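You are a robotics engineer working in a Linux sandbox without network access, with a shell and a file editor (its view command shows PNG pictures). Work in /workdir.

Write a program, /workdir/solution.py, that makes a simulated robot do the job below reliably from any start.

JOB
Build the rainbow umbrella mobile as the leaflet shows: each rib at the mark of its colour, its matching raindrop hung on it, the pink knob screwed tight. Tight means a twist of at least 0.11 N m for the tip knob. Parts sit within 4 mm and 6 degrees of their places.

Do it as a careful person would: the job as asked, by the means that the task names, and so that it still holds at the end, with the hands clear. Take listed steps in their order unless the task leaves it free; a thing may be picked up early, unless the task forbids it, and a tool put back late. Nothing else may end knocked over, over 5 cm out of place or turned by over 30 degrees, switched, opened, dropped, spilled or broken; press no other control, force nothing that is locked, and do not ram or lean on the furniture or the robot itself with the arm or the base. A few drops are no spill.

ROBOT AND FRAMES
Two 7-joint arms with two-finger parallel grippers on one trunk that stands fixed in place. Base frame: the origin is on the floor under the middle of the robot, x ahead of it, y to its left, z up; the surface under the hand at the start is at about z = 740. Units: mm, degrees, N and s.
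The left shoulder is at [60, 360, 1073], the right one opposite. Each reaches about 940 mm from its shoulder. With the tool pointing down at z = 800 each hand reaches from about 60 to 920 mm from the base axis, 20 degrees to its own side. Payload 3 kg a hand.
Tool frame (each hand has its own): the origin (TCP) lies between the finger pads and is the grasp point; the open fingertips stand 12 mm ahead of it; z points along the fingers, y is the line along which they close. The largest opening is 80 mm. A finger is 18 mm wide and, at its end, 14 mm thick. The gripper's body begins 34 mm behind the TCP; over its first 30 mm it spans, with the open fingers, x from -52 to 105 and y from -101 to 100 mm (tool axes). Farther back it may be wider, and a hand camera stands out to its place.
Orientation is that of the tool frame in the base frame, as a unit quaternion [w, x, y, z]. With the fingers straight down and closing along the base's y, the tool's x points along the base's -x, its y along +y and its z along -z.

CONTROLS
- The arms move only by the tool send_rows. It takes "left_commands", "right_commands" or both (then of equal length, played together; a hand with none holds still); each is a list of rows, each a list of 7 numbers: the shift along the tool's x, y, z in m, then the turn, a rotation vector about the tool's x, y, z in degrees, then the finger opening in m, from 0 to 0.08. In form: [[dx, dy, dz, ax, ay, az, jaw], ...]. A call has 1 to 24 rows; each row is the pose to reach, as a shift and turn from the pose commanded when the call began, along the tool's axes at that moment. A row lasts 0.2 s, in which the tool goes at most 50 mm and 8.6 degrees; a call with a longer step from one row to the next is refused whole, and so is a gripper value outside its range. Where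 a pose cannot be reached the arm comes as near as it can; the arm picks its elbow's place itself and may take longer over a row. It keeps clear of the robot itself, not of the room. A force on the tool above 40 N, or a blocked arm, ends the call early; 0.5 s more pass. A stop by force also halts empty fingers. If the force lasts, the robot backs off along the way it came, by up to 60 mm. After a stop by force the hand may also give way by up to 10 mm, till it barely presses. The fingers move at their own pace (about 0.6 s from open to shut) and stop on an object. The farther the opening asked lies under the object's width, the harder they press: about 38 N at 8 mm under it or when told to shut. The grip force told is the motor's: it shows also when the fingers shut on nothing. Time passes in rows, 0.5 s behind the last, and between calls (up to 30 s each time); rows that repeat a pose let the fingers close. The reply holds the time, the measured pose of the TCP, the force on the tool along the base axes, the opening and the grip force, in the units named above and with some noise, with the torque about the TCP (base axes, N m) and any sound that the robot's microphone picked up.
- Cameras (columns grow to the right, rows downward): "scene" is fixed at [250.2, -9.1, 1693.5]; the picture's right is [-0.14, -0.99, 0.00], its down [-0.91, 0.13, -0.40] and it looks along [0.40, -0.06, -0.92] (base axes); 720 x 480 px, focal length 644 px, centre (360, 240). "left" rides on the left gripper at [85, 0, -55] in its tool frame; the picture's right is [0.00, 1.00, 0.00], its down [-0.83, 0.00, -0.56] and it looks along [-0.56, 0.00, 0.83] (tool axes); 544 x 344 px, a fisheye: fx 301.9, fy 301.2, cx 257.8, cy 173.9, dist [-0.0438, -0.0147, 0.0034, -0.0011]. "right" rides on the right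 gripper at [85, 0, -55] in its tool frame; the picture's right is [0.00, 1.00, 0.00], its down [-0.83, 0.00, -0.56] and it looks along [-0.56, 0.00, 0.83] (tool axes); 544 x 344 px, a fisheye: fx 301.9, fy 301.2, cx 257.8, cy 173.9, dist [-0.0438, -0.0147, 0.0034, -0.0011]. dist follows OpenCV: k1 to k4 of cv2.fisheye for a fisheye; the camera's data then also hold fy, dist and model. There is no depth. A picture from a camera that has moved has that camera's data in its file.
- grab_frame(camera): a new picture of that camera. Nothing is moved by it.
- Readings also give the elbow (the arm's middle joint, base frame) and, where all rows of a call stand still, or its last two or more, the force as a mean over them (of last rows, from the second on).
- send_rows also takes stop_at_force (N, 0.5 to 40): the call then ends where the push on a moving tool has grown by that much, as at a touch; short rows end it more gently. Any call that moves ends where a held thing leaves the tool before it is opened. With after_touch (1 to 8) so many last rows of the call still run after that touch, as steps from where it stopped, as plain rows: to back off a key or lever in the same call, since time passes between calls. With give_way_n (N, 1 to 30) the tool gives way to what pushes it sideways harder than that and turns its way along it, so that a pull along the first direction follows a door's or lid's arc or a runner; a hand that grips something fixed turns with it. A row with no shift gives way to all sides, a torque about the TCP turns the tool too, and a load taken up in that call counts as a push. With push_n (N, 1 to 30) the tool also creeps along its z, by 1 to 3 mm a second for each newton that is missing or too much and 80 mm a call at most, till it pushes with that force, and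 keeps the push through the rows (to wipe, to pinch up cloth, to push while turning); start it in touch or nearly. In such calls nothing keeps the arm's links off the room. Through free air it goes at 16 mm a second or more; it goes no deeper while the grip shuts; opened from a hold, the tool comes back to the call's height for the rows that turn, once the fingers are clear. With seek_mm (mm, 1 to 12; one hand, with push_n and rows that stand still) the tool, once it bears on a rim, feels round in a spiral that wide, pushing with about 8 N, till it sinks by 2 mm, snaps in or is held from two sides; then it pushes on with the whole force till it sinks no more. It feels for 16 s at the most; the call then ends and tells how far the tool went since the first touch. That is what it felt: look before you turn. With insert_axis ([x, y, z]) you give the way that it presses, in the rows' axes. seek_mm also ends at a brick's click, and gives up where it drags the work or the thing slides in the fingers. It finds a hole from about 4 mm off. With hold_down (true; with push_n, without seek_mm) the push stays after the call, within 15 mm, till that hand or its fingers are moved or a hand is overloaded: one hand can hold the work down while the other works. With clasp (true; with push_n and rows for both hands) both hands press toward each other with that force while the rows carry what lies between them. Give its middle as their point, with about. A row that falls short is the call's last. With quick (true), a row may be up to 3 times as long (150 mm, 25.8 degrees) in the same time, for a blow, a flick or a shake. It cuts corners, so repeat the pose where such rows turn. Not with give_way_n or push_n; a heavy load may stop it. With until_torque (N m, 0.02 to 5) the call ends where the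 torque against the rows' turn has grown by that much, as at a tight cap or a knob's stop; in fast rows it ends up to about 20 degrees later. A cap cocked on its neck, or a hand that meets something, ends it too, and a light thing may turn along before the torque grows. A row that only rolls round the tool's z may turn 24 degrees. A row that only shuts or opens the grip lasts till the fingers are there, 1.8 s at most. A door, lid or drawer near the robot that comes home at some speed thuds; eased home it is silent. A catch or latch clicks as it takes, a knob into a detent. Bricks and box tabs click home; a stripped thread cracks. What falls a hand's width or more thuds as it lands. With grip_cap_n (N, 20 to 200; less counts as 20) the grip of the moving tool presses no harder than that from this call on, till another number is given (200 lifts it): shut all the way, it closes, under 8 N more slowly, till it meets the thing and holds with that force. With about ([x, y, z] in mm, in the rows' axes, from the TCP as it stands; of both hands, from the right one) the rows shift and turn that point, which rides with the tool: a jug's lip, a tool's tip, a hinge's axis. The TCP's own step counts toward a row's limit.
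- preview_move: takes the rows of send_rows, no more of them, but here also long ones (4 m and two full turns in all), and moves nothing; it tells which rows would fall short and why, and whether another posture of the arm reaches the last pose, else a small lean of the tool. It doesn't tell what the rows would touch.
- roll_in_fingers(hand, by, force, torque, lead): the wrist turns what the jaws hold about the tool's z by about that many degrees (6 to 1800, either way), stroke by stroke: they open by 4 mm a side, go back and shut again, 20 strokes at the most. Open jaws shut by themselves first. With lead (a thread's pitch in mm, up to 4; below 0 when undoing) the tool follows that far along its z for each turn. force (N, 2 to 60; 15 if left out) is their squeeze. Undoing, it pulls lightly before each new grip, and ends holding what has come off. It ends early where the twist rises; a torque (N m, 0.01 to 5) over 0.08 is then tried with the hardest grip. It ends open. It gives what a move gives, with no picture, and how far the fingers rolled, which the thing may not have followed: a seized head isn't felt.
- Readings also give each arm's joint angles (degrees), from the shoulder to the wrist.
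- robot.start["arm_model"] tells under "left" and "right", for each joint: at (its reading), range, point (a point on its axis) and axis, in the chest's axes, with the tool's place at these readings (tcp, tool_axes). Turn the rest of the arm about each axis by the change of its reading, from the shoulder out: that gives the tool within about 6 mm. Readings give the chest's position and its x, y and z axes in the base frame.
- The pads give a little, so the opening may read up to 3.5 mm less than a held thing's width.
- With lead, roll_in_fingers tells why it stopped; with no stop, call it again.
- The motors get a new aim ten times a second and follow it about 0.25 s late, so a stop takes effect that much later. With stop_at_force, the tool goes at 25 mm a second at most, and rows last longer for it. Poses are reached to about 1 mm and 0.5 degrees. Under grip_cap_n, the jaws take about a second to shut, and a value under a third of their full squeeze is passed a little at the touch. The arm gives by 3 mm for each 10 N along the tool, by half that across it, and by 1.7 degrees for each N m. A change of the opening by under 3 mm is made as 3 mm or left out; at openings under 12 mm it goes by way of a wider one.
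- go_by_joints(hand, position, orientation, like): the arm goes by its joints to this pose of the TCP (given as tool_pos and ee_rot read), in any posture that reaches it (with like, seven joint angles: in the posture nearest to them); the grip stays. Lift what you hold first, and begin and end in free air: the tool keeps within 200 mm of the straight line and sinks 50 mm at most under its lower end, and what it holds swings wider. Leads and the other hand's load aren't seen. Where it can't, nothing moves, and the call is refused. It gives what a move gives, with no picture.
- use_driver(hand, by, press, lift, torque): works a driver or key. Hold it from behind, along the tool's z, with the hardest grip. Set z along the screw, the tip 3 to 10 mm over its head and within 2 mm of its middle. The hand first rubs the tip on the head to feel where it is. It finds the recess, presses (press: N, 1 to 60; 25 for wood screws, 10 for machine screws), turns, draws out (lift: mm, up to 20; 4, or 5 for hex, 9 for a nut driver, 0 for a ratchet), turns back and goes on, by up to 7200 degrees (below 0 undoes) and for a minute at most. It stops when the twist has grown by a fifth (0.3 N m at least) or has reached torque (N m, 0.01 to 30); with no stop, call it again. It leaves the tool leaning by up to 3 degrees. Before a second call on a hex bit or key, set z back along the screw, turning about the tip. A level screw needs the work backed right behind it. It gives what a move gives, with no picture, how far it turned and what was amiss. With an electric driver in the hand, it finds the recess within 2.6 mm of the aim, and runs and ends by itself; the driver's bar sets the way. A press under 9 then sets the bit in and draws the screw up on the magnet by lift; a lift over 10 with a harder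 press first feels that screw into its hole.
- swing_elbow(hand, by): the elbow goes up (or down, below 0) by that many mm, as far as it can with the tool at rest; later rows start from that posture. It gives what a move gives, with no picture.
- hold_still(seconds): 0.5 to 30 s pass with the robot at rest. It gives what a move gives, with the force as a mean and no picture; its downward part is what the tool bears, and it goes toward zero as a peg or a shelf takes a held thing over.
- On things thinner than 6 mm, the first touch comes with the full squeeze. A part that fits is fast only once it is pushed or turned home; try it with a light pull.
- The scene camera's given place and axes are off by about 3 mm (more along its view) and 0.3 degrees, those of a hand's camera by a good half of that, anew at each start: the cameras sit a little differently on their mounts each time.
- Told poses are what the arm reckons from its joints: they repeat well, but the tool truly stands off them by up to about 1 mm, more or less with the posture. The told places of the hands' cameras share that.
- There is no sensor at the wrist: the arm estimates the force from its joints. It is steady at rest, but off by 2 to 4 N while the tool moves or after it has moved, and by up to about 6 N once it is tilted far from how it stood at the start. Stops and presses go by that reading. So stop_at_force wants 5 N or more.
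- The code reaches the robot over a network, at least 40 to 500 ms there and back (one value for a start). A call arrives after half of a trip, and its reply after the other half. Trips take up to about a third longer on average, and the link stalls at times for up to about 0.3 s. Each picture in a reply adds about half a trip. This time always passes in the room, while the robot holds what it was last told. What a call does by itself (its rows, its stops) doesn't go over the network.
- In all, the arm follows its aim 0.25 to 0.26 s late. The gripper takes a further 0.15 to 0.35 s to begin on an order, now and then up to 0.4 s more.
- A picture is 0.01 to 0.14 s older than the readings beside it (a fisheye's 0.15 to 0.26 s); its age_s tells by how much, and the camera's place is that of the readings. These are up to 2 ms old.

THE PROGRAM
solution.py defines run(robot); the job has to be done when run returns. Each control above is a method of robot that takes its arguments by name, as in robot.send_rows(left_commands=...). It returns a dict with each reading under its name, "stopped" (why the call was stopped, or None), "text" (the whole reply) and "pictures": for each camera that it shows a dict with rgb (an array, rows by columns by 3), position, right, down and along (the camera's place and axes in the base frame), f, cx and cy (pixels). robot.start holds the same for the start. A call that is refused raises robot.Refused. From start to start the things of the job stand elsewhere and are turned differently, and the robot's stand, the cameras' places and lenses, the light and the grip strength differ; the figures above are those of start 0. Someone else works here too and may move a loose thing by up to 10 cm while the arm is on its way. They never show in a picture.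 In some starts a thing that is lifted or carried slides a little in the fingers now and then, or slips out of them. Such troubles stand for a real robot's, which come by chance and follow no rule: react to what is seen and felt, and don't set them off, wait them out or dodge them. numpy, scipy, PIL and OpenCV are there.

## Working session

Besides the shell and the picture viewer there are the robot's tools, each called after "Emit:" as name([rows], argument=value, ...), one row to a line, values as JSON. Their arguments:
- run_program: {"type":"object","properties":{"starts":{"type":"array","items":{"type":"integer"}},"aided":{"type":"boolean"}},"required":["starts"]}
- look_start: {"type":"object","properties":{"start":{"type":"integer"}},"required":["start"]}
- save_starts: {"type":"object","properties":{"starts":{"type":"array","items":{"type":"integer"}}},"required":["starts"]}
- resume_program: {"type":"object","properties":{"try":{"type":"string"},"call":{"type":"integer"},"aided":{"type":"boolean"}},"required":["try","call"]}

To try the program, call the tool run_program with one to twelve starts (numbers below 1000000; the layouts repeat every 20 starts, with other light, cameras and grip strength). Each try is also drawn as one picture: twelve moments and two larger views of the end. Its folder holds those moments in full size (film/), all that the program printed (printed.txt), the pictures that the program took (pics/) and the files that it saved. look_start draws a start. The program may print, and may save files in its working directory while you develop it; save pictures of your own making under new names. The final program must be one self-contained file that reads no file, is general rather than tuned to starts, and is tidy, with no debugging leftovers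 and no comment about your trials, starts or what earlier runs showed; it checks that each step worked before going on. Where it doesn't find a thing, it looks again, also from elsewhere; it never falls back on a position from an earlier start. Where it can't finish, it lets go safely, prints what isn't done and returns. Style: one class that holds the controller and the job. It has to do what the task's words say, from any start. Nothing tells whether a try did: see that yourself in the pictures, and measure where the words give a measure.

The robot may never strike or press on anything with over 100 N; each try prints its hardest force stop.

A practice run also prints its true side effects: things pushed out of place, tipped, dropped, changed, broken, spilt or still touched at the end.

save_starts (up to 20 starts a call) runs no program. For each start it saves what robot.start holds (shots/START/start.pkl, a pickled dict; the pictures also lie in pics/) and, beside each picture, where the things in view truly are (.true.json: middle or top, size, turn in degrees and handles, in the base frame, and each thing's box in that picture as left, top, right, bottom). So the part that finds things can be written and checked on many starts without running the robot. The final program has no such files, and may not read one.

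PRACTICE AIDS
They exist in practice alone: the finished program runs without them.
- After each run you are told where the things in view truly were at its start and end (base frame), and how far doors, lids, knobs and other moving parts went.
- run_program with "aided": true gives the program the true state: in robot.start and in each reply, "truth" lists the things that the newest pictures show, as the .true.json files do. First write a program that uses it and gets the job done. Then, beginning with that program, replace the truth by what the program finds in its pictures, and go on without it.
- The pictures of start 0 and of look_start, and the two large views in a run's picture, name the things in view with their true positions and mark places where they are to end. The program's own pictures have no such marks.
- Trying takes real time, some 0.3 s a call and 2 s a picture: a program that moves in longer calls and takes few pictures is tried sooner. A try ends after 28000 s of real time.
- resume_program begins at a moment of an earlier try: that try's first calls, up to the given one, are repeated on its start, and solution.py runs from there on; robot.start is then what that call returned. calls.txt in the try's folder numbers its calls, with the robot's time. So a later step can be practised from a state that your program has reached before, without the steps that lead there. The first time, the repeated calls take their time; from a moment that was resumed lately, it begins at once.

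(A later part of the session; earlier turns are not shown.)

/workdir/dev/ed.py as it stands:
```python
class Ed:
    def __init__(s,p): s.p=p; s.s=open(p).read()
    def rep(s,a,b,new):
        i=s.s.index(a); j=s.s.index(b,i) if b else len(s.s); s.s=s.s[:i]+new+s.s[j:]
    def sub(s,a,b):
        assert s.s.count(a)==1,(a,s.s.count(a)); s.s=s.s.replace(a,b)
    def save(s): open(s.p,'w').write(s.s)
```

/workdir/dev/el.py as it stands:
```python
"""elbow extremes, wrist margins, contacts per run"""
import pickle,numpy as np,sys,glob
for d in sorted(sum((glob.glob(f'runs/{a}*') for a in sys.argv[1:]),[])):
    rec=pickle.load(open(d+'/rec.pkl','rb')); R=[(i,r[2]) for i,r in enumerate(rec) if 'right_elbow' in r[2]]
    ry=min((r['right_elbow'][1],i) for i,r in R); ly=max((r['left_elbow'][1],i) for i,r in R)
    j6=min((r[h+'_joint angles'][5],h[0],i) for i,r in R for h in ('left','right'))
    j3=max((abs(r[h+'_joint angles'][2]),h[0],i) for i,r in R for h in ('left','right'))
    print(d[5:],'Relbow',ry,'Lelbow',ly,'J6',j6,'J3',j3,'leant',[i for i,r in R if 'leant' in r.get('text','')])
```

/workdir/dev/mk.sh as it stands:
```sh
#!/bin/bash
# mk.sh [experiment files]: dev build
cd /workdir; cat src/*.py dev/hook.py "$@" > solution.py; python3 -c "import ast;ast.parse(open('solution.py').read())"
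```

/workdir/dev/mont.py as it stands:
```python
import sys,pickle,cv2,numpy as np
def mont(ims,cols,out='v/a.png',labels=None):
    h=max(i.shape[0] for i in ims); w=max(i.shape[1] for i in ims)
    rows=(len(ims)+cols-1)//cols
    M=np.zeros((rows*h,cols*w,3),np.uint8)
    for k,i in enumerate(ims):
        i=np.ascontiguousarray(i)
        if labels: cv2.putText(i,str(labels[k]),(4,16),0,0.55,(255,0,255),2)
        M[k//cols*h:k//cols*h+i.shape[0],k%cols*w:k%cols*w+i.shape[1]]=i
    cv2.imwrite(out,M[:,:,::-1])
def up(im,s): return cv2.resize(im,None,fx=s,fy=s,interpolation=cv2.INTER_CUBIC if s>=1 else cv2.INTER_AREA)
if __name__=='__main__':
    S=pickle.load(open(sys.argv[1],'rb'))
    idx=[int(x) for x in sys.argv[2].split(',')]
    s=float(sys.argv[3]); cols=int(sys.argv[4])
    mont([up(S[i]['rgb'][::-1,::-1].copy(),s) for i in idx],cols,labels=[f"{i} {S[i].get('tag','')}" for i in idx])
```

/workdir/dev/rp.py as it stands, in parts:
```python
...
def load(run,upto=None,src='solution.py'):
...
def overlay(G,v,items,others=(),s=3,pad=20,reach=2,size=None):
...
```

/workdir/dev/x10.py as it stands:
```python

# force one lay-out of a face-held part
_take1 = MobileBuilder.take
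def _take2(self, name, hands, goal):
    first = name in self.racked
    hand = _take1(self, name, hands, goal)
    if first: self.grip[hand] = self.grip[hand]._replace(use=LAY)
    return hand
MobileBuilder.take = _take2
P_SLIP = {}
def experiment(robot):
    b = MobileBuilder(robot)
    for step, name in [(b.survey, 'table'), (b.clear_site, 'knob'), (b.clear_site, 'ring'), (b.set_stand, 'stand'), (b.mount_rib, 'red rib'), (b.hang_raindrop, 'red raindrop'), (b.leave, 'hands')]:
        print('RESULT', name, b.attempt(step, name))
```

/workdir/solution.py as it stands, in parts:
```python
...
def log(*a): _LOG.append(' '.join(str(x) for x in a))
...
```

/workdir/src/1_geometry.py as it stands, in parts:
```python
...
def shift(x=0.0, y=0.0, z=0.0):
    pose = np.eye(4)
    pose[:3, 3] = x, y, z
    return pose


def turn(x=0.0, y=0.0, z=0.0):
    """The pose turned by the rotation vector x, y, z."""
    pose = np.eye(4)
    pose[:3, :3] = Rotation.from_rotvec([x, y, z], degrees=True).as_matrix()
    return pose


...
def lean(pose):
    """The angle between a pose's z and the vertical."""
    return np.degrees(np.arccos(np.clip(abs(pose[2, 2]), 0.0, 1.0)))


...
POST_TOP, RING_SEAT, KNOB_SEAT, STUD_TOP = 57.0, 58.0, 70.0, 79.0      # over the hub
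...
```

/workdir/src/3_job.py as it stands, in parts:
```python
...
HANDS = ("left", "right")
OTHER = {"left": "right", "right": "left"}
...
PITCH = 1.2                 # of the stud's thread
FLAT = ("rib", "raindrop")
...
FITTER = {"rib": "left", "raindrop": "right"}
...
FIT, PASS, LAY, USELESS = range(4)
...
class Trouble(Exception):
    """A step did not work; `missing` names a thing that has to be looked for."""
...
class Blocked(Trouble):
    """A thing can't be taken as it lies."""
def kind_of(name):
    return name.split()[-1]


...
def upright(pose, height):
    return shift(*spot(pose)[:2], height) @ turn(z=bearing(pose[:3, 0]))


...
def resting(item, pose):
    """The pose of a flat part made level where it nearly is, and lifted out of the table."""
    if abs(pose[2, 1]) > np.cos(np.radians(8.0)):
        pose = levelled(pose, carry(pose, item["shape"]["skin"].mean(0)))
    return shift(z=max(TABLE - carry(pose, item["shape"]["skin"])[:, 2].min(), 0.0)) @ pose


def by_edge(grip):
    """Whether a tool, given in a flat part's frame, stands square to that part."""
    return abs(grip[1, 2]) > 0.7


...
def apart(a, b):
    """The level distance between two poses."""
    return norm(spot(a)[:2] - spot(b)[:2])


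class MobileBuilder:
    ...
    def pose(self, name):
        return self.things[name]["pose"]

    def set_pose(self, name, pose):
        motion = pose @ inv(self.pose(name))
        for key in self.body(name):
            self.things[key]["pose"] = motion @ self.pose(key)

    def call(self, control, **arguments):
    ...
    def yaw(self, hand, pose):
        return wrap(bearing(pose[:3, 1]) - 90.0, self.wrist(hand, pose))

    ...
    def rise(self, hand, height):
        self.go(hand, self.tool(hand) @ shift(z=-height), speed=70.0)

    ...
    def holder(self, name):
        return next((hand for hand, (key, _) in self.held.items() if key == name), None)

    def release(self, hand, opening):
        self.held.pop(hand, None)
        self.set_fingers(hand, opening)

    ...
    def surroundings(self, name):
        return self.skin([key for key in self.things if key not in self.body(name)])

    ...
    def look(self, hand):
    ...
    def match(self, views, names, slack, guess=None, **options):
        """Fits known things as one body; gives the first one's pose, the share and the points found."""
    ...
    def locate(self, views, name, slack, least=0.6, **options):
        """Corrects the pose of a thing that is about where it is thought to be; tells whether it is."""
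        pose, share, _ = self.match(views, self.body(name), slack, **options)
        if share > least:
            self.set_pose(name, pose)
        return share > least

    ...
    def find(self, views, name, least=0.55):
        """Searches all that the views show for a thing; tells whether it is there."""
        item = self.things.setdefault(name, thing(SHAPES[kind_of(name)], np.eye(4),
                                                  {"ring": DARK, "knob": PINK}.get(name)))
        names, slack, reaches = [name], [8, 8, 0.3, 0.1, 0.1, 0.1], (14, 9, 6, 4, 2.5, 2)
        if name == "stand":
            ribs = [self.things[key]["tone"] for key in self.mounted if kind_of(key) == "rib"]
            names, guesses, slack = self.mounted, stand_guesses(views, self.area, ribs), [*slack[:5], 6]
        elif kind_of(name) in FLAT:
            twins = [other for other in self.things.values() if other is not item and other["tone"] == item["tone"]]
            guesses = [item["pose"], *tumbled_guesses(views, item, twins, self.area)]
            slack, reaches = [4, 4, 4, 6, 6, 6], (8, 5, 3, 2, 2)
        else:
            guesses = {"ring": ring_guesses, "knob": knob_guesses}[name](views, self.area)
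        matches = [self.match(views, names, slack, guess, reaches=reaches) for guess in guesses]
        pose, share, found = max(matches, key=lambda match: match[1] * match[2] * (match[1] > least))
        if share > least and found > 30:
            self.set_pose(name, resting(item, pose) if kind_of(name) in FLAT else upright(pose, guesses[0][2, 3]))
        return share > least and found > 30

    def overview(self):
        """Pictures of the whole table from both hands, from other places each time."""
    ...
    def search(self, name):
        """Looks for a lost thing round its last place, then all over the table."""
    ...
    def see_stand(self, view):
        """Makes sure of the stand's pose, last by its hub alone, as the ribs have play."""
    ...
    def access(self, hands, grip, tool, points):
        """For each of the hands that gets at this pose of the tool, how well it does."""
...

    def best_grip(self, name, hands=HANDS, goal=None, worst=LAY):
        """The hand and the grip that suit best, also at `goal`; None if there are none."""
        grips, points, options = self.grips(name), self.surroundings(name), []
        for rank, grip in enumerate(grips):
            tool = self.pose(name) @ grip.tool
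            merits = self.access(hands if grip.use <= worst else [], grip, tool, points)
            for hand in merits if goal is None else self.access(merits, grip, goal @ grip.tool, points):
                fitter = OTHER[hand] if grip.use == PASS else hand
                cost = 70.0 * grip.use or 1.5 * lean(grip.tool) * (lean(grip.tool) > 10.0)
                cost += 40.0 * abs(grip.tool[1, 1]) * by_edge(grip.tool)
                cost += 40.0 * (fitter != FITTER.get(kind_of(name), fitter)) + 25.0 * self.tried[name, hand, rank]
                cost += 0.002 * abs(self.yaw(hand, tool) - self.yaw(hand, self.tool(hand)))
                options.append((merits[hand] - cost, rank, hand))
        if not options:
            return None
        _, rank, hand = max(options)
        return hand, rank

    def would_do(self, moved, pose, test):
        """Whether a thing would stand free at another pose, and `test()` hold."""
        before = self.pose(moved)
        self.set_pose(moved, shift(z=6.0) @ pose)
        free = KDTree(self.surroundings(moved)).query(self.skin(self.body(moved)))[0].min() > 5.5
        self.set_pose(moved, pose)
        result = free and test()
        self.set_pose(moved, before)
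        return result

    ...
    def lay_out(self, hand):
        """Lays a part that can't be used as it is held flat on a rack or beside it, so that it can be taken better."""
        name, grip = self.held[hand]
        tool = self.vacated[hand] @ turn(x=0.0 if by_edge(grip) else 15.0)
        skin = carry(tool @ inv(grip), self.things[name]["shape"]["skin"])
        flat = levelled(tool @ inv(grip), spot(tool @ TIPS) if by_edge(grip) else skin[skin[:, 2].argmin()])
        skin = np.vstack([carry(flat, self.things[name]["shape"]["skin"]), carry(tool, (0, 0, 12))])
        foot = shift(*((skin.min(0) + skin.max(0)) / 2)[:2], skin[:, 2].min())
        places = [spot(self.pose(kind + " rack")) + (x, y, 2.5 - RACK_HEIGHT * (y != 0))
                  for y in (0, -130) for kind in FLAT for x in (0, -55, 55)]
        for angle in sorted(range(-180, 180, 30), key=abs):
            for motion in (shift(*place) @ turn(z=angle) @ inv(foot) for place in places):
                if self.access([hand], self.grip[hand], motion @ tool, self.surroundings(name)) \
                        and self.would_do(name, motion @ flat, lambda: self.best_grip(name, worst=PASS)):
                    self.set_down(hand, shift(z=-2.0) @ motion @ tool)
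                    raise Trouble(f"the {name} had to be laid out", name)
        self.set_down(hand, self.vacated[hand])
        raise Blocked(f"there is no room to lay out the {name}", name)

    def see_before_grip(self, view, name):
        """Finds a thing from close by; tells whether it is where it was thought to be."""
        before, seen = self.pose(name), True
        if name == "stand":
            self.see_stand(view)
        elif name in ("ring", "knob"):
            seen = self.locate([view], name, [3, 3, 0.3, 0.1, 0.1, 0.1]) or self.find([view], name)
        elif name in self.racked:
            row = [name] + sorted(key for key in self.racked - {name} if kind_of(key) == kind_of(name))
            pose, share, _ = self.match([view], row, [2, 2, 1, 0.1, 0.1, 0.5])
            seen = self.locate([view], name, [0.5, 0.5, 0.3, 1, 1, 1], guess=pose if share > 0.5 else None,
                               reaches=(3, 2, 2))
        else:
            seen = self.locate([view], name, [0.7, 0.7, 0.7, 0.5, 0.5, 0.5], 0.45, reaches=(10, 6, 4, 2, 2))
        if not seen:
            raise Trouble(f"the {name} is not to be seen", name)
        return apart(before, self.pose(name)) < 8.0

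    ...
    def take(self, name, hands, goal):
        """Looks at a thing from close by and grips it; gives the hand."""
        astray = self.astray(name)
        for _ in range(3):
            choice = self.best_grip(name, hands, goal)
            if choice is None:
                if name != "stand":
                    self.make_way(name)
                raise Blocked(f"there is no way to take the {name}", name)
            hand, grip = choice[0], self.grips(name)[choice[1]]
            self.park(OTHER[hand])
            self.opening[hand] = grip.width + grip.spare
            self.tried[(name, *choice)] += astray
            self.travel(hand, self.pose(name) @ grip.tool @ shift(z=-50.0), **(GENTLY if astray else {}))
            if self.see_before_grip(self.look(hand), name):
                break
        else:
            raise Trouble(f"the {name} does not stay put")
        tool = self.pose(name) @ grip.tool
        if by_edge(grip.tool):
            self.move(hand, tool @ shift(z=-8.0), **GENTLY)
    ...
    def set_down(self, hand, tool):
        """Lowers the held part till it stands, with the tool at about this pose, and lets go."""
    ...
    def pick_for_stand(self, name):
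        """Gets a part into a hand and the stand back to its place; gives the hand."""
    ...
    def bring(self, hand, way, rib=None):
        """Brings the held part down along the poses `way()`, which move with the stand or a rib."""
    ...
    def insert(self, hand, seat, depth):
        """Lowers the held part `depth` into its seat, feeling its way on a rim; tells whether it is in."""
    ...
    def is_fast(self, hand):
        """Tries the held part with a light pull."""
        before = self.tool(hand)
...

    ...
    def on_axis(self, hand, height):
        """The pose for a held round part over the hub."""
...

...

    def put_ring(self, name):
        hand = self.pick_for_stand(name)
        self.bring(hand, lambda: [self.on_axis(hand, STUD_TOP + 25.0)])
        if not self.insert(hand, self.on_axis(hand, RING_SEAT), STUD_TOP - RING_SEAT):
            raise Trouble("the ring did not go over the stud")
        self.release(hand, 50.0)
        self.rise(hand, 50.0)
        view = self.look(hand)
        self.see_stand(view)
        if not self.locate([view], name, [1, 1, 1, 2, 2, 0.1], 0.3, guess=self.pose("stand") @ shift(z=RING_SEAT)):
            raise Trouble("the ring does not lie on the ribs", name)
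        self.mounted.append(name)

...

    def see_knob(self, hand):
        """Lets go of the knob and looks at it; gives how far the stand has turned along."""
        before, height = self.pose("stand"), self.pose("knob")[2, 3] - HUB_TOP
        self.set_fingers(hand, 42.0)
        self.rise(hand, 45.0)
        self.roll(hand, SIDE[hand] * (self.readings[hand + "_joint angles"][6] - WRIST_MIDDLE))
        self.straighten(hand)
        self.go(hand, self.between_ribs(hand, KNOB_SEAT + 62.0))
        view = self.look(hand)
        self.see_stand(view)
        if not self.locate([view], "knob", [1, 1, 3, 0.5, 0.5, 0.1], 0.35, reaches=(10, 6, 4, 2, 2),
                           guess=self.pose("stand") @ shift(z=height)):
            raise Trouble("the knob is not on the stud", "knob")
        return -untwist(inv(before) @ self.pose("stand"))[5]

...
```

Emit:
run_program(starts=[0,2], aided=true)

```text
start 0: the program ran to its end; ended at 383 s after 168 calls; force stops 0; side effects: none; picture: runs/031_start0/film.png
truly, at the start (base frame, mm): mobile stand middle [576.0, -27.0, 824.0], turned 145.0 degrees; umbrella rib middle [495.0, 183.0, 779.0], turned 90.0 degrees; raindrop pendant middle [600.0, -287.0, 784.0], turned -90.0 degrees; umbrella rib middle [600.0, 183.0, 779.0], turned 90.0 degrees; raindrop pendant middle [664.0, -287.0, 784.0], turned -90.0 degrees; umbrella rib middle [705.0, 183.0, 779.0], turned 90.0 degrees; raindrop pendant middle [504.0, -223.0, 784.0], turned -90.0 degrees; umbrella rib middle [565.0, 183.0, 779.0], turned 90.0 degrees; raindrop pendant middle [568.0, -223.0, 784.0], turned -90.0 degrees; umbrella rib middle [670.0, 183.0, 779.0], turned 90.0 degrees; raindrop pendant middle [632.0, -223.0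, 784.0], turned -90.0 degrees; umbrella rib middle [530.0, 183.0, 779.0], turned 90.0 degrees; raindrop pendant middle [696.0, -223.0, 784.0], turned -90.0 degrees; umbrella rib middle [635.0, 183.0, 779.0], turned 90.0 degrees; raindrop pendant middle [536.0, -287.0, 784.0], turned -90.0 degrees; crown ring middle [430.0, -223.0, 746.0], turned -35.0 degrees
truly, at the end (base frame, mm): mobile stand middle [551.0, -34.0, 824.0], turned 129.0 degrees; umbrella rib middle [524.0, -91.0, 849.0], turned -115.0 degrees; raindrop pendant middle [506.0, -128.0, 819.0], turned 155.0 degrees; umbrella rib middle [600.0, 183.0, 779.0], turned 90.0 degrees; raindrop pendant middle [664.0, -287.0, 784.0], turned -90.0 degrees; umbrella rib middle [705.0, 183.0, 779.0], turned 90.0 degrees; raindrop pendant middle [504.0, -223.0, 784.0], turned -90.0 degrees; umbrella rib middle [565.0, 183.0, 779.0], turned 90.0 degrees; raindrop pendant middle [568.0, -223.0, 784.0], turned -90.0 degrees; umbrella rib middle [670.0, 183.0, 779.0], turned 90.0 degrees; raindrop pendant middle [632.0, -223.0, 784.0], turned -90.0 degrees; umbrella rib middle [530.0, 183.0, 779.0], turned 90.0 degrees; raindrop pendant middle [696.0, -223.0, 784.0], turned -90.0 degrees; umbrella rib middle [635.0, 183.0, 779.0], turned 90.0 degrees; raindrop pendant middle [536.0, -287.0, 784.0], turned -90.0 degrees; crown ring middle [430.0, -223.0, 746.0], turned -35.0 degrees
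RESULT table True
RESULT knob True
RESULT ring True
RESULT stand True
red rib: the red rib had to be laid out
RESULT red rib True
red raindrop: the red raindrop had to be laid out
RESULT red raindrop True
RESULT hands True

start 2: the program ran to its end; ended at 798 s after 347 calls; force stops 0; side effects: none; picture: runs/031_start2/film.png
truly, at the start (base frame, mm): mobile stand middle [694.0, -203.0, 824.0], turned -7.0 degrees; umbrella rib middle [545.0, 83.0, 779.0], turned 90.0 degrees; raindrop pendant middle [650.0, -387.0, 784.0], turned -90.0 degrees; umbrella rib middle [650.0, 83.0, 779.0], turned 90.0 degrees; raindrop pendant middle [714.0, -387.0, 784.0], turned -90.0 degrees; umbrella rib middle [755.0, 83.0, 779.0], turned 90.0 degrees; raindrop pendant middle [554.0, -323.0, 784.0], turned -90.0 degrees; umbrella rib middle [615.0, 83.0, 779.0], turned 90.0 degrees; raindrop pendant middle [618.0, -323.0, 784.0], turned -90.0 degrees; umbrella rib middle [720.0, 83.0, 779.0], turned 90.0 degrees; raindrop pendant middle [682.0, -323.0, 784.0], turned -90.0 degrees; umbrella rib middle [580.0, 83.0, 779.0], turned 90.0 degrees; raindrop pendant middle [746.0, -323.0, 784.0], turned -90.0 degrees; umbrella rib middle [685.0, 83.0, 779.0], turned 90.0 degrees; raindrop pendant middle [586.0, -387.0, 784.0], turned -90.0 degrees; crown ring middle [623.0, -30.0, 746.0], turned -62.0 degrees
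truly, at the end (base frame, mm): mobile stand middle [588.0, -145.0, 824.0], turned -28.0 degrees; umbrella rib middle [708.0, -50.0, 742.0], turned 85.0 degrees; raindrop pendant middle [620.0, -73.0, 742.0], turned 67.0 degrees; umbrella rib middle [650.0, 83.0, 779.0], turned 90.0 degrees; raindrop pendant middle [714.0, -387.0, 784.0], turned -90.0 degrees; umbrella rib middle [755.0, 83.0, 779.0], turned 90.0 degrees; raindrop pendant middle [554.0, -323.0, 784.0], turned -90.0 degrees; umbrella rib middle [615.0, 83.0, 779.0], turned 90.0 degrees; raindrop pendant middle [618.0, -323.0, 784.0], turned -90.0 degrees; umbrella rib middle [720.0, 83.0, 779.0], turned 90.0 degrees; raindrop pendant middle [682.0, -323.0, 784.0], turned -90.0 degrees; umbrella rib middle [580.0, 83.0, 779.0], turned 90.0 degrees; raindrop pendant middle [746.0, -323.0, 784.0], turned -90.0 degrees; umbrella rib middle [685.0, 83.0, 779.0], turned 90.0 degrees; raindrop pendant middle [586.0, -387.0, 784.0], turned -90.0 degrees; crown ring middle [709.0, -479.0, 746.0], turned -61.0 degrees
RESULT table True
RESULT knob True
RESULT ring True
RESULT stand True
red rib: the red rib had to be laid out
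red rib: there is no room to lay out the red rib
RESULT red rib False
red raindrop: the red raindrop had to be laid out
red raindrop: the left hand did not get where it should
red raindrop: the left hand did not get where it should
red raindrop: the left hand did not get where it should
red raindrop: the left hand did not get where it should
red raindrop: the left hand did not get where it should
red raindrop: the left hand did not get where it should
red raindrop: the left hand did not get where it should
RESULT red raindrop False
RESULT hands True
```

```bash
cd /workdir; dev/L 031_start2 "= mount_rib" "^#200 " 140 | grep -v "picture\|go_b\|far end" | awk '/FOUND|TOOK|PRINT|STOP|=====|text/ {print prev; print; prev=""; next} {prev=$0}' | grep -v '^$' | head -70; python3 dev/el.py 031
```

```text
===== mount_rib red rib
#48 send r 3 p [ 587.8 -137.6 959.4] F [ 0.9 -0.3 -0.3] w 37.7 t 109.2 
 text: head pan, tilt: [-6.5, 44.4]
#49 send r 11 p [ 468.7 -458. 1079.1] F [ 1. -1. 0.9] w 37.7 t 112.2 
 text: head pan, tilt: [-6.5, 44.4]
 text: head pan, tilt: [-6.5, 44.4]
#51 send l 13 p [544.8 58.8 960.1] F [-0.1 0.7 -0.5] w 18.4 t 117.0 
 text: head pan, tilt: [-6.5, 44.4]
#52 send l 5 p [545.3 59.4 855.9] F [-0.2 -0.5 1.7] w 18.4 t 118.8 
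 text: head pan, tilt: [-6.5, 44.4]
#54 send l 13 f8 p [544.3 61. 805.1] F [-0.1 -0.8 1.1] w 18.4 t 122.8 
 text: head pan, tilt: [-6.5, 44.4]
#55 send l 2 p [544.2 61. 805.3] F [ 0.4 -0.3 1.2] w 3.7 t 124.5 
 text: head pan, tilt: [-6.5, 44.4]
#56 send l 4 p [544.1 61. 830.4] F [-0.1 -0.5 -1.2] w 3.7 t 126.1 
 text: head pan, tilt: [-6.5, 44.4]
TOOK red rib left [ 16.9 0. 49. 0. 0.3 180. ] use 0 w 3.7
#57 send l 7 p [ 545. 61. 1007.4] F [ 0.4 0.5 -0.4] w 3.7 t 128.4 
 text: head pan, tilt: [-6.5, 44.4]
#58 send l 7 p [ 676.1 -62.8 1005.5] F [-1.5 0.2 0.7] w 3.7 t 130.6 
 text: head pan, tilt: [-6.5, 44.4]
#59 send l 15 f8 p [678.6 -64.6 934.9] F [-1.2 -1.2 1.7] w 3.7 t 134.4 
 text: head pan, tilt: [-6.5, 44.4]
#60 send l 15 f8 p [680.8 -66.5 861.8] F [-1.5 -0.3 1.5] w 3.7 t 138.2 
 text: head pan, tilt: [-6.5, 44.4]
#61 send l 14 f8 p [682.3 -69. 800.2] F [-1.9 -0.6 1.5] w 3.7 t 141.9 
 text: head pan, tilt: [-6.5, 44.4]
#62 send l 2 p [683.5 -69.1 800.2] F [-2. -1.2 1.2] w 17.7 t 143.3 
 text: head pan, tilt: [-6.5, 44.4]
PRINT red rib: the red rib had to be laid out
#63 send l 2 p [682.3 -69.1 800.1] F [-1.3 -1.6 0.8] w 25.8 t 144.9 
 text: head pan, tilt: [-6.5, 44.4]
#64 send l 6 p [689.9 -68.7 829. ] F [-2.6 -0.6 0. ] w 25.8 t 147.1 
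 text: head pan, tilt: [-6.5, 44.4]
#65 send l 13 p [688.3 -67.2 929.8] F [-1.5 -0.6 -0.7] w 25.8 t 149.9 
 text: head pan, tilt: [-6.5, 44.4]
#66 send l 3 p [686.5 -65.5 958.8] F [-0.8 -0.6 0.1] w 25.8 t 151.9 
 text: head pan, tilt: [-6.5, 44.4]
#67 send l 15 p [ 342.6 338.4 1132. ] F [0.3 0.3 1.2] w 25.8 t 156.1 
 text: head pan, tilt: [-6.5, 44.4]
#68 send r 13 p [643. -57.6 966. ] F [ 0. -1.8 -1.1] w 80.0 t 159.5 
 text: head pan, tilt: [-6.5, 44.4]
 text: head pan, tilt: [-6.5, 44.4]
#71 send r 12 p [ 637.3 -108.5 965. ] F [ 1.3 -0.5 1.1] w 80.0 t 164.6 
 text: head pan, tilt: [-6.5, 44.4]
 text: head pan, tilt: [-6.5, 44.4]
#74 send r 12 p [ 686.9 -122.2 965.4] F [ 2.3 -0.6 1.6] w 80.0 t 169.7 
 text: head pan, tilt: [-6.5, 44.4]
 text: head pan, tilt: [-6.5, 44.4]
#77 send r 12 p [709.3 -76.5 964.9] F [ 1.9 -0.6 -0.2] w 80.0 t 174.7 
 text: head pan, tilt: [-6.5, 44.4]
 text: head pan, tilt: [-6.5, 44.4]
FOUND red rib [682.4 -86.6 742. 95.4 0. 90. ]
#80 send r 13 p [ 584.8 -275.7 1024.5] F [1.6 1.5 0.7] w 80.0 t 182.1 
 text: head pan, tilt: [-6.5, 44.4]
#81 send r 13 p [ 470. -459. 1080.4] F [ 2.4 -0.7 -1.4] w 80.0 t 185.6 
 text: head pan, tilt: [-6.5, 44.4]
#82 send l 13 p [ 520.6 106.6 1038.5] F [-1.9 1.1 0.3] w 25.8 t 189.0 
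 text: head pan, tilt: [-6.5, 44.4]
#83 send l 12 p [670.1 -86.6 959.5] F [-0.4 0.6 -0.5] w 25.8 t 192.2 
 text: head pan, tilt: [-6.5, 44.4]
#84 send l 17 f8 p [669.7 -87.2 879.4] F [-1.1 0. 0.9] w 25.8 t 196.4 
 text: head pan, tilt: [-6.5, 44.4]
#85 send l 17 f8 p [669.7 -87.9 803.1] F [-0.4 0.1 1.8] w 25.8 t 200.6 
 text: head pan, tilt: [-6.5, 44.4]
#87 send l 11 f8 p [669.4 -87. 759.2] F [-0.3 -1.6 1.3] w 25.8 t 204.2 
 text: head pan, tilt: [-6.5, 44.4]
#88 send l 12 f7 p [669.1 -86.5 752.3] F [-0.2 -0.4 1.3] w 25.8 t 206.9 STOP the force on the tool changed by as much as was asked; the c
 text: head pan, tilt: [-6.5, 44.4]
#89 send l 2 p [669.1 -86.6 752.3] F [ 0.3 -0.4 0.7] w 10.8 t 208.5 
031_start0 Relbow (-387.8, 131) Lelbow (533.1, 167) J6 (6.1, 'r', 115) J3 (25.7, 'l', 167) leant []
031_start2 Relbow (-454.0, 125) Lelbow (485.0, 295) J6 (13.4, 'r', 112) J3 (44.2, 'l', 286) leant []
```

```bash
cd /workdir; grep -c "head pan" runs/030_start2/log.txt runs/031_start2/log.txt runs/021_start0/log.txt; sed -i 's/hardest press"/hardest press\\|head pan[^|]*$"/' dev/L; cat > dev/S <<'E'
#!/bin/bash
# S run [from] [to]: only notable lines of a log, each with the line before
/workdir/dev/L $1 "${2:-=====}" "${3:-NEVER}" ${4:-130} | grep -v "picture\|go_b\|far end" | awk '/FOUND|TOOK|PRINT|=====|text|DROP|REFUSED|STOP the arm|STOP a force|STOP the held/ {if ($0 ~ /PRINT|DROP|text/ && prev!="") print prev; print; prev=""; next} {prev=$0}'
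E
chmod +x dev/S; dev/S 031_start2 "^#88 " | head -50
```

```text
runs/030_start2/log.txt:70
runs/031_start2/log.txt:298
runs/021_start0/log.txt:0
TOOK red rib left [ -0.4 11.3 -13.2 178.9 -80.1 -89. ] use 2 w 10.8
#95 send l 2 p [669. -87.2 752.1] F [-0.4 -1.1 3. ] w 24.6 t 225.8 
PRINT red rib: there is no room to lay out the red rib
PRINT RESULT red rib False
===== hang_raindrop red raindrop
TOOK red raindrop right [ 0. 0. 35.3 0. 0.1 180. ] use 0 w 3.9
#112 send r 2 p [ 669.8 -497.4 817.5] F [2.7 0.4 1.8] w 17.9 t 270.4 
PRINT red raindrop: the red raindrop had to be laid out
FOUND red raindrop [ 646.3 -483. 742. -121.3 0. 90. ]
TOOK red raindrop right [ -0.3 11.2 -27.1 179.9 78.4 -90.1] use 1 w 35.0
TOOK stand right [ -0. 0.4 47.2 90.1 0.2 180. ] use 0 w 13.8
#175 send l 17 p [ 598.2 128.7 1074.6] F [-4.3 -2.5 0.7] w 3.9 t 414.4 
PRINT red raindrop: the left hand did not get where it should
TOOK stand right [ 0. 0. 48.3 45.2 -0.2 180. ] use 0 w 13.8
#202 send l 17 p [ 598. 127.8 1075.4] F [-4. -1.4 0.3] w 3.9 t 473.3 
PRINT red raindrop: the left hand did not get where it should
TOOK stand right [ -0.5 0.1 47.6 -14.7 -0.1 180. ] use 0 w 13.8
#230 send l 17 p [ 597.9 128.6 1075.8] F [-2.9 -1.9 1.1] w 3.9 t 534.2 
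PRINT red raindrop: the left hand did not get where it should
TOOK stand right [ 0.2 -0.3 47.4 -59.9 -0. 180. ] use 0 w 13.8
#257 send l 17 p [ 598.6 127.8 1074. ] F [-4.3 -2.1 0.5] w 3.9 t 593.6 
PRINT red raindrop: the left hand did not get where it should
TOOK stand right [ 0.3 0.6 47.6 -119.8 -0.1 -180. ] use 0 w 13.8
#283 send l 17 p [ 598.2 128.7 1076.6] F [-4.3 -3.1 0.7] w 3.9 t 651.4 
PRINT red raindrop: the left hand did not get where it should
TOOK stand right [ -0. -0. 47.6 -164.9 -0.1 -180. ] use 0 w 13.8
#312 send l 17 p [ 599.1 128.4 1074.9] F [-3.7 -1.7 -0.3] w 3.9 t 713.6 
PRINT red raindrop: the left hand did not get where it should
TOOK stand right [ -0.1 0.1 48.2 150. 0.1 -180. ] use 0 w 13.8
#339 send l 17 p [ 598.7 128.1 1075.6] F [-3.4 -1.8 0.6] w 3.9 t 772.4 
PRINT red raindrop: the left hand did not get where it should
PRINT RESULT red raindrop False
===== leave hands
#347 send l 12 p [ 339.9 339.2 1130.3] F [-0.4 -0.4 0.7] w 17.9 t 798.3 
PRINT RESULT hands True
```

```bash
cd /workdir; python3 - <<'E'
import sys; sys.path.insert(0,'dev')
from ed import Ed
e=Ed('src/3_job.py')
e.rep('''    def best_grip(self''','''    def would_do''','''    def best_grip(self, name, hands=HANDS, goal=None, worst=LAY):
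        """The merit, the rank and the hand of the grip that suits best, also at `goal`; None if there is none."""
        grips, points, options = self.grips(name), self.surroundings(name), []
        for rank, grip in enumerate(grips):
            tool = self.pose(name) @ grip.tool
            merits = self.access(hands if grip.use <= worst else [], grip, tool, points)
            for hand in merits if goal is None else self.access(merits, grip, goal @ grip.tool, points):
                fitter = FITTER.get(kind_of(name), hand)
                cost = 70.0 * grip.use or 1.5 * lean(grip.tool) * (lean(grip.tool) > 10.0)
                cost += 40.0 * (hand != {FIT: fitter, PASS: OTHER[fitter], LAY: "right"}[grip.use])
                cost += 40.0 * abs(grip.tool[1, 1]) * by_edge(grip.tool) + 25.0 * self.tried[name, rank, hand]
                cost += 0.002 * abs(self.yaw(hand, tool) - self.yaw(hand, self.tool(hand)))
                options.append((merits[hand] - cost, rank, hand))
        return max(options, default=None)

''')
e.rep('''        for angle in sorted(range(-180, 180, 30), key=abs):''','''    def see_before_grip''','''        options = []
        for motion in (shift(*place) @ turn(z=angle) @ inv(foot) for place in places for angle in range(0, 360, 30)):
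            choice = self.access([hand], self.grip[hand], motion @ tool, self.surroundings(name)) \\
                and self.would_do(name, motion @ flat, lambda: self.best_grip(name, worst=PASS))
            if choice:
                options.append((choice[0], shift(z=-2.0) @ motion @ tool))
        if not options:
            self.set_down(hand, self.vacated[hand])
            raise Blocked(f"there is no room to lay out the {name}", name)
        self.set_down(hand, max(options, key=lambda option: option[0])[1])
        raise Trouble(f"the {name} had to be laid out", name)

''')
e.sub('''            hand, grip = choice[0], self.grips(name)[choice[1]]
''','''            _, rank, hand = choice
            grip = self.grips(name)[rank]
''')
e.sub('self.tried[(name, *choice)] += astray','self.tried[name, rank, hand] += astray')
e.save()
E
grep -n "best_grip" src/3_job.py; dev/mk.sh dev/x9.py dev/x10.py
```

```text
527:    def best_grip(self, name, hands=HANDS, goal=None, worst=LAY):
560:                        and all(self.best_grip("stand", [hand], place) for hand in HANDS) \
561:                        and self.would_do("stand", place, lambda: self.best_grip(name, worst=worst)):
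578:                and self.would_do(name, motion @ flat, lambda: self.best_grip(name, worst=PASS))
616:            choice = self.best_grip(name, hands, goal)
```

Emit:
run_program(starts=[2], aided=true)

```text
start 2: the program ran to its end; ended at 518 s after 220 calls; force stops 0; side effects: none; picture: runs/032_start2/film.png
truly, at the start (base frame, mm): mobile stand middle [694.0, -203.0, 824.0], turned -7.0 degrees; umbrella rib middle [545.0, 83.0, 779.0], turned 90.0 degrees; raindrop pendant middle [650.0, -387.0, 784.0], turned -90.0 degrees; umbrella rib middle [650.0, 83.0, 779.0], turned 90.0 degrees; raindrop pendant middle [714.0, -387.0, 784.0], turned -90.0 degrees; umbrella rib middle [755.0, 83.0, 779.0], turned 90.0 degrees; raindrop pendant middle [554.0, -323.0, 784.0], turned -90.0 degrees; umbrella rib middle [615.0, 83.0, 779.0], turned 90.0 degrees; raindrop pendant middle [618.0, -323.0, 784.0], turned -90.0 degrees; umbrella rib middle [720.0, 83.0, 779.0], turned 90.0 degrees; raindrop pendant middle [682.0, -323.0, 784.0], turned -90.0 degrees; umbrella rib middle [580.0, 83.0, 779.0], turned 90.0 degrees; raindrop pendant middle [746.0, -323.0, 784.0], turned -90.0 degrees; umbrella rib middle [685.0, 83.0, 779.0], turned 90.0 degrees; raindrop pendant middle [586.0, -387.0, 784.0], turned -90.0 degrees; crown ring middle [623.0, -30.0, 746.0], turned -62.0 degrees
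truly, at the end (base frame, mm): mobile stand middle [590.0, -146.0, 824.0], turned -29.0 degrees; umbrella rib middle [595.0, -83.0, 849.0], turned 86.0 degrees; raindrop pendant middle [597.0, -42.0, 819.0], turned -4.0 degrees; umbrella rib middle [650.0, 83.0, 779.0], turned 90.0 degrees; raindrop pendant middle [714.0, -387.0, 784.0], turned -90.0 degrees; umbrella rib middle [755.0, 83.0, 779.0], turned 90.0 degrees; raindrop pendant middle [554.0, -323.0, 784.0], turned -90.0 degrees; umbrella rib middle [615.0, 83.0, 779.0], turned 90.0 degrees; raindrop pendant middle [618.0, -323.0, 784.0], turned -90.0 degrees; umbrella rib middle [720.0, 83.0, 779.0], turned 90.0 degrees; raindrop pendant middle [682.0, -323.0, 784.0], turned -90.0 degrees; umbrella rib middle [580.0, 83.0, 779.0], turned 90.0 degrees; raindrop pendant middle [746.0, -323.0, 784.0], turned -90.0 degrees; umbrella rib middle [685.0, 83.0, 779.0], turned 90.0 degrees; raindrop pendant middle [586.0, -387.0, 784.0], turned -90.0 degrees; crown ring middle [709.0, -479.0, 746.0], turned -62.0 degrees
RESULT table True
RESULT knob True
RESULT ring True
RESULT stand True
red rib: the red rib had to be laid out
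red rib: the stand has been moved
RESULT red rib True
red raindrop: the red raindrop had to be laid out
red raindrop: the red raindrop hangs askew
RESULT red raindrop True
RESULT hands True
```

```bash
cd /workdir; dev/S 032_start2 "= mount_rib" | head -50; python3 dev/el.py 032; grep -n "ASKEW" runs/032_start2/log.txt
```

```text
===== mount_rib red rib
TOOK red rib left [ 17. 0. 49.3 0. -0.3 180. ] use 0 w 3.7
#62 send l 2 p [712.9 -75.7 800.2] F [-0.5 0.3 1.3] w 17.7 t 146.4 
PRINT red rib: the red rib had to be laid out
FOUND red rib [727.4 -85.7 742. 154.3 0. 90. ]
TOOK red rib right [ -0.2 11.1 -12.9 0.1 80. 90. ] use 1 w 10.8
#101 send l 15 p [ 585. -84.8 1007.9] F [-0.5 0.1 1.7] w 3.7 t 241.9 
PRINT red rib: the stand has been moved
TOOK stand right [ -0. 0.1 48. 90.4 -0.1 180. ] use 0 w 13.8
#133 send l 4 p [548.1 -86.3 929.2] F [0.1 0. 1.2] w 15.6 t 326.6 
PRINT RESULT red rib True
===== hang_raindrop red raindrop
TOOK red raindrop right [ 0.3 -0. 35.2 0. 0.1 180. ] use 0 w 3.9
#148 send r 2 p [724.1 -57.1 816.6] F [ 2.6 -0.7 0.5] w 17.9 t 364.4 
PRINT red raindrop: the red raindrop had to be laid out
FOUND red raindrop [ 702.7 -43.7 742. -121.8 -0. 90. ]
TOOK red raindrop left [ -0.3 11. -27.3 1.1 78.1 90.9] use 1 w 35.0
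ASKEW red raindrop 6.9 [ 0.13 -0.24 -1. ]
PRINT red raindrop: the red raindrop hangs askew
ASKEW red raindrop 2.7 [-0.14 -0.23 -0.73]
PRINT RESULT red raindrop True
===== leave hands
#219 send r 13 p [ 470.1 -458.4 1078.4] F [ 2. -0.7 -1. ] w 21.6 t 516.0 
PRINT RESULT hands True
032_start2 Relbow (-413.1, 20) Lelbow (465.1, 122) J6 (18.6, 'r', 14) J3 (32.6, 'l', 164) leant []
506:ASKEW red raindrop 6.9 [ 0.13 -0.24 -1.  ]
541:ASKEW red raindrop 2.7 [-0.14 -0.23 -0.73]
```

```bash
cd /workdir; python3 - <<'E'
import sys; sys.path.insert(0,'dev')
from ed import Ed
e=Ed('src/3_job.py')
e.sub('''            guesses = {"ring": ring_guesses, "knob": knob_guesses}[name](views, self.area)
        matches = [self.match(views, names, slack, guess, reaches=reaches) for guess in guesses]
        pose, share, found = max(matches, key=lambda match: match[1] * match[2] * (match[1] > least))
        if share > least and found > 30:
            self.set_pose(name, resting(item, pose) if kind_of(name) in FLAT else upright(pose, guesses[0][2, 3]))
''','''            guesses = {"ring": ring_guesses, "knob": knob_guesses}[name](views, self.area)
            if name in self.lost and len(self.mounted) > 1:
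                guesses.append(self.pose("stand") @ shift(z={"ring": RING_SEAT, "knob": STUD_TOP - 4.0}[name]))
        matches = [(*self.match(views, names, slack, guess, reaches=reaches), guess[2, 3]) for guess in guesses]
        pose, share, found, height = max(matches, key=lambda match: match[1] * match[2] * (match[1] > least))
        if share > least and found > 30:
            self.set_pose(name, resting(item, pose) if kind_of(name) in FLAT else upright(pose, height))
''')
e.rep('''    def put_ring(self, name):''','''    def see_knob(self''','''    def on_stud(self, name):
        """Whether the ring or the knob is on the stud already, as after a step that was cut short."""
        self.search(name)
        return not self.holder(name) and apart(self.pose(name), self.pose("stand")) < 4.0

    def put_ring(self, name):
        if not self.on_stud(name):
            hand = self.pick_for_stand(name)
            self.bring(hand, lambda: [self.on_axis(hand, STUD_TOP + 25.0)])
            if not self.insert(hand, self.on_axis(hand, RING_SEAT), STUD_TOP - RING_SEAT):
                raise Trouble("the ring did not go over the stud")
            self.release(hand, 50.0)
            self.rise(hand, 50.0)
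            view = self.look(hand)
            self.see_stand(view)
            if not self.locate([view], name, [1, 1, 1, 2, 2, 0.1], 0.3, guess=self.pose("stand") @ shift(z=RING_SEAT)):
                raise Trouble("the ring does not lie on the ribs", name)
        self.mounted.append(name)

    def start_knob(self, name):
        if not self.on_stud(name):
            hand = self.pick_for_stand(name)
            self.bring(hand, lambda: [self.on_axis(hand, STUD_TOP + 25.0)])
            if not (self.insert(hand, self.on_axis(hand, STUD_TOP - 3.0), 3.0) or self.is_fast(hand)):
                raise Trouble("the knob did not take on the stud")
            del self.held[hand]
            self.call("roll_in_fingers", hand=hand, by=360, force=15.0, lead=PITCH)
            self.see_knob(hand)
        self.mounted.append(name)

''')
e.save()
E
dev/mk.sh; cat dev/fin.py; grep -h "ring 8 x1\|knob 7 x1" runs/020_start40[0-3]/log.txt | grep "at \[.* \(88[0-9]\|89[0-9]\|90[0-9]\)\." | cut -c1-150 | head -30
```

```text
"""true errors of the hung raindrops, from the last truth that shows each"""
import pickle,sys,glob,numpy as np
np.set_printoptions(suppress=True,precision=1,linewidth=200)
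def wrap(a,p=180): return (a+p/2)%p-p/2
for run in sorted(glob.glob('runs/'+sys.argv[1])):
    rec=pickle.load(open(run+'/rec.pkl','rb')); st=pickle.load(open(run+'/states.pkl','rb'))
    last=st[max(st)]; out=[]
    for nm in last['mounted']:
        if 'raindrop' not in nm: continue
        i=min(k for k in st if nm in st[k]['mounted'])
        P=st[i]['things'][nm]['pose']; Rb=st[i]['things'][nm.replace('raindrop','rib')]['pose']
        rel=np.linalg.inv(Rb)@P
        est=wrap(np.degrees(np.arctan2(rel[1,0],rel[0,0]))-90)
        T=rec[i][2].get('truth')
        if not T: out.append(f"{nm[:3]} est {est:.1f}"); continue
        d=min((t for t in T if 'drop' in t['name'] and 'rack' not in t['name']),key=lambda t:np.linalg.norm(np.array(t['centre'])-P[:3,3]))
        c=Rb[:3,:3]@(40.8,0,23)+Rb[:3,3]
        r=min((t for t in T if 'rib' in t['name'] and 'rack' not in t['name']),key=lambda t:np.linalg.norm(np.array(t['centre'])-c))
        out.append(f"{nm[:3]} {wrap(d['yaw']-r['yaw']-90):.0f}/{est:.1f} t{d['tilt']} x{rel[0,3]-80.6:.1f}")
    print(run[5:],*out,sep=' | ')
   fit101 ring 8 x1 v1 d [-0.2  -0.7   0.08  0.53 -0.01  0.  ] share 0.36 n 26 at [551.7 -35.5 886.1  84.7  -0.    0.5]
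   fit115 knob 7 x1 v1 d [ 0.74  0.55  0.77 -0.03 -0.01 -0.  ] share 0.80 n 61 at [ 552.9  -36.5  904.4 -110.5   -0.    -0. ]
   fit118 knob 7 x1 v1 d [ 0.91  0.46 -2.14 -0.01  0.   -0.  ] share 0.88 n 67 at [ 554.6  -38.3  902.9 -112.4    0.1   -0.1]
   fit121 knob 7 x1 v1 d [ 0.26  0.51 -2.66  0.01  0.02  0.  ] share 0.88 n 67 at [ 555.7  -40.6  900.8 -118.8    0.1   -0.1]
   fit128 knob 7 x1 v1 d [-0.07 -0.92 -0.99  0.03  0.03  0.  ] share 0.83 n 63 at [555.2 -44.5 899.7   4.    0.    0. ]
   fit135 knob 7 x1 v1 d [ 0.98 -0.12 -0.21 -0.03  0.03 -0.  ] share 0.84 n 64 at [557.6 -44.2 899.5 -51.5   0.   -0. ]
   fit102 ring 8 x1 v1 d [ 0.53  0.24  0.43 -0.38 -0.18  0.  ] share 0.54 n 41 at [553.3 -40.3 886.4  26.5  -0.2  -0.4]
   fit112 knob 7 x1 v1 d [-0.21  0.49 -1.07 -0.03  0.03  0.  ] share 0.91 n 69 at [552.8 -41.7 904.  138.2  -0.   -0. ]
   fit115 knob 7 x1 v1 d [-0.19  0.47 -2.3  -0.02 -0.02 -0.  ] share 0.96 n 73 at [552.9 -41.7 902.3 138.2  -0.1  -0. ]
   fit118 knob 7 x1 v1 d [-0.37  0.61 -2.54 -0.02 -0.   -0.  ] share 0.87 n 66 at [552.7 -42.  900.3 138.1  -0.1  -0. ]
   fit125 knob 7 x1 v1 d [-0.49  0.11 -1.24 -0.01 -0.01  0.  ] share 0.91 n 69 at [552.5 -43.3 899.   93.   -0.   -0. ]
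   fit132 knob 7 x1 v1 d [-0.57 -0.25 -0.08  0.03  0.02 -0.  ] share 0.93 n 71 at [554.  -43.6 898.9  55.7   0.    0. ]
   fit128 ring 8 x1 v1 d [-0.48  0.21  0.49 -0.01 -0.67 -0.  ] share 0.41 n 31 at [561.8 -38.5 886.5 144.   -0.7  -0. ]
   fit138 knob 7 x1 v1 d [-0.09  0.56 -1.31  0.01  0.02  0.  ] share 0.78 n 59 at [ 562.7  -42.9  904.  -177.3    0.1   -0. ]
   fit141 knob 7 x1 v1 d [-0.27  0.47 -2.64 -0.01 -0.02  0.  ] share 0.76 n 58 at [ 562.9  -43.   902.2 -177.3    0.1   -0. ]
   fit144 knob 7 x1 v1 d [-0.    0.37 -3.11 -0.01  0.01  0.  ] share 0.76 n 58 at [ 563.6  -43.4  899.4 -178.5    0.1   -0.1]
   fit151 knob 7 x1 v1 d [-0.51  0.49 -0.21 -0.04  0.03 -0.  ] share 0.78 n 59 at [562.6 -44.5 899.2 128.7   0.   -0. ]
   fit158 knob 7 x1 v1 d [-0.61  0.19 -0.07  0.03 -0.02  0.  ] share 0.74 n 56 at [563.7 -46.  899.1  94.5  -0.    0. ]
```

```bash
cd /workdir; grep -H "ring 8 x1" runs/01[5-9]*/log.txt runs/02*/log.txt | grep "at \[.* 88[5-7]\.[0-9] " | sed 's/runs.//; s/.log.txt.*share/ /; s/ at.*//' | tr '\n' ';'; echo; grep -H "knob 7 x1" runs/01[5-9]*/log.txt runs/02*/log.txt | grep "at \[.* \(89[6-9]\|90[0-6]\)\.[0-9] " | sed 's/.*share //; s/ n.*//' | sort | head -8 | tr '\n' ' '; grep -n -B6 "fit101 ring" runs/020_start400/log.txt | cut -c1-120; cat dev/rp.py | head -60
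```

```text
015_start204  0.44 n 34;015_start207  0.65 n 50;015_start209  0.42 n 32;015_start212  0.49 n 37;016_start302  0.52 n 40;016_start303  0.56 n 43;016_start305  0.45 n 34;016_start306  0.44 n 34;016_start308  0.51 n 37;016_start310  0.66 n 51;016_start314  0.45 n 35;016_start315  0.47 n 35;016_start317  0.49 n 36;016_start318  0.34 n 26;016_start319  0.40 n 31;017_start305  0.53 n 41;017_start310  0.65 n 50;019_start2  0.51 n 39;019_start3  0.35 n 27;020_start400  0.36 n 26;020_start401  0.54 n 41;020_start403  0.41 n 31;020_start404  0.53 n 40;020_start407  0.59 n 43;020_start409  0.48 n 37;021_start0  0.43 n 33;021_start1  0.47 n 35;021_start2  0.44 n 34;021_start4  0.49 n 38;021_start5  0.47 n 36;
0.40 0.46 0.47 0.55 0.55 0.55 0.59 0.61 332-#197 send r 13 {'stop_at_force': 7.0} p [551.2 -34.4 901.1] F [0.2 0.9 1.8] M 0.11 w 35.7 t 387.5 STOP stopped in ro
333-#198 send r 2  p [551.2 -34.4 901.1] F [0.4 0.1 1.4] M 0.11 w 49.8 t 389.0 
334-#199 send r 6  p [551.7 -35.  951.2] F [-0.5 -0.8  0.5] M 0.07 w 49.8 t 391.0 
335-#200 picture right
336-   fit99 stand None x8 v1 d [-0.09 -0.25  0.76 -0.11  0.08  0.03] share 0.82 n 593 at [ 550.8  -35.   828.8 -120.7  
337-   fit100 stand None x1 v1 d [ 0.55  0.42 -0.03 -0.    0.   -0.06] share 0.59 n 20 at [ 550.9  -35.7  828.7 -120.7  
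338:   fit101 ring 8 x1 v1 d [-0.2  -0.7   0.08  0.53 -0.01  0.  ] share 0.36 n 26 at [551.7 -35.5 886.1  84.7  -0.    0
"""offline replay of a recorded run through the current solution.py: rp.load(run) -> namespace with _FITS"""
import sys,pickle; sys.path.insert(0,'dev')
from mont import *
def load(run,upto=None,src='solution.py'):
    G={}; exec(open(src).read(),G)
    rec=pickle.load(open(f'runs/{run}/rec.pkl','rb'))[:upto]
    class Dead:
        Refused=RuntimeError
        def __getattr__(s,n): raise EOFError
    try: (G.get('experiment') or G['_run0'])(G['Spy'](Dead(),rec))
    except Exception as e: print('replay ended:',repr(e)[:200])
    G['rec']=rec
    return G
def overlay(G,v,items,others=(),s=3,pad=20,reach=2,size=None):
    im=up(np.clip(v['rgb'],0,255).astype(np.uint8),s); P=[]
    for it in items:
        pts,sl,off,w=G['match_edges'](v,it,reach,[*v['hands'],*others,*(m for m in items if m is not it)])
        if not len(pts): continue
        px=G['project'](v,pts); P.append(px)
        for p,o,k in zip(px,off,w):
            c=(0,255,0) if k>0 and abs(o)<1 else (255,255,0) if k>0 else (255,0,255)
            cv2.circle(im,tuple(int(round(a*16)) for a in (p+0.5)*s-0.5),16,c,-1,cv2.LINE_AA,4)
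    if P:
        P=np.vstack(P); lo=np.maximum(P.min(0)-pad,0); hi=P.max(0)+pad
        im=im[int(lo[1]*s):int(hi[1]*s),int(lo[0]*s):int(hi[0]*s)]
    if size: im=im[:size[1],:size[0]]
    return im[::-1,::-1].copy()
def show(G,ids,cols=3,s=3,**kw):
    ims=[];lab=[]
    for i in ids:
        f=G['_FITS'][i]; items=[{**it,'pose':f['out'][0]@it['pose']} for it in f['items']]
        for v in f['views']:
            ims.append(overlay(G,v,items,f['others'],s,**kw)); lab.append(f"{i} {f['out'][1]:.2f}")
    mont(ims,cols,labels=lab)
def pics(run,ids=None,cols=3,s=1):
    rec=pickle.load(open(f'runs/{run}/rec.pkl','rb'))
    P=[(i,r[2]['pictures'][r[1]['camera']]['rgb']) for i,r in enumerate(rec) if r[0]=='grab_frame' and (ids is None or i in ids)]
    mont([up(p[::-1,::-1].copy(),s) for i,p in P],cols,labels=[i for i,p in P])
if __name__=='__main__':
    a=sys.argv
    if a[1]=='pics': pics(a[2],None if a[3]=='all' else [int(x) for x in a[3].split(',')],int(a[4]),float(a[5]))
    if a[1]=='fits': show(load(a[2]),[int(x) for x in a[3].split(',')],int(a[4]),float(a[5]))
    if a[1]=='log': print('\n'.join(load(a[2])['_LOG']))
```

```bash
cd /workdir; cat > dev/rv.py <<'E'
"""ring-on-ribs views with the model drawn in"""
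import sys,pickle,re; sys.path.insert(0,'dev')
from rp import *
G={}; exec(open('solution.py').read(),G)
ims=[];labs=[]
for run in sys.argv[1:]:
    L=open(f'runs/{run}/log.txt').read().split('\n'); k=[i for i,l in enumerate(L) if re.search(r'ring 8 x1.*at \[.* 88[5-7]\.\d ',l)][0]
    call=int([re.match(r'#(\d+) picture (\w+)',l) for l in L[:k] if 'picture' in l][-1][1])
    rec=pickle.load(open(f'runs/{run}/rec.pkl','rb'))
    class R:
        start=rec[call][2]
        def grab_frame(s,camera): return rec[call][2]
    b=G['restore'](R(),run,call); v=b.look(rec[call][1]['camera'])
    ring={**b.things['ring']}
    ims.append(overlay(G,v,[ring],[t for n,t in b.things.items() if n!='ring'],4,25)); labs.append(run)
mont(ims,3,labels=labs)
E
python3 dev/rv.py 020_start400 019_start3 020_start407
```

```text
(no output)
```

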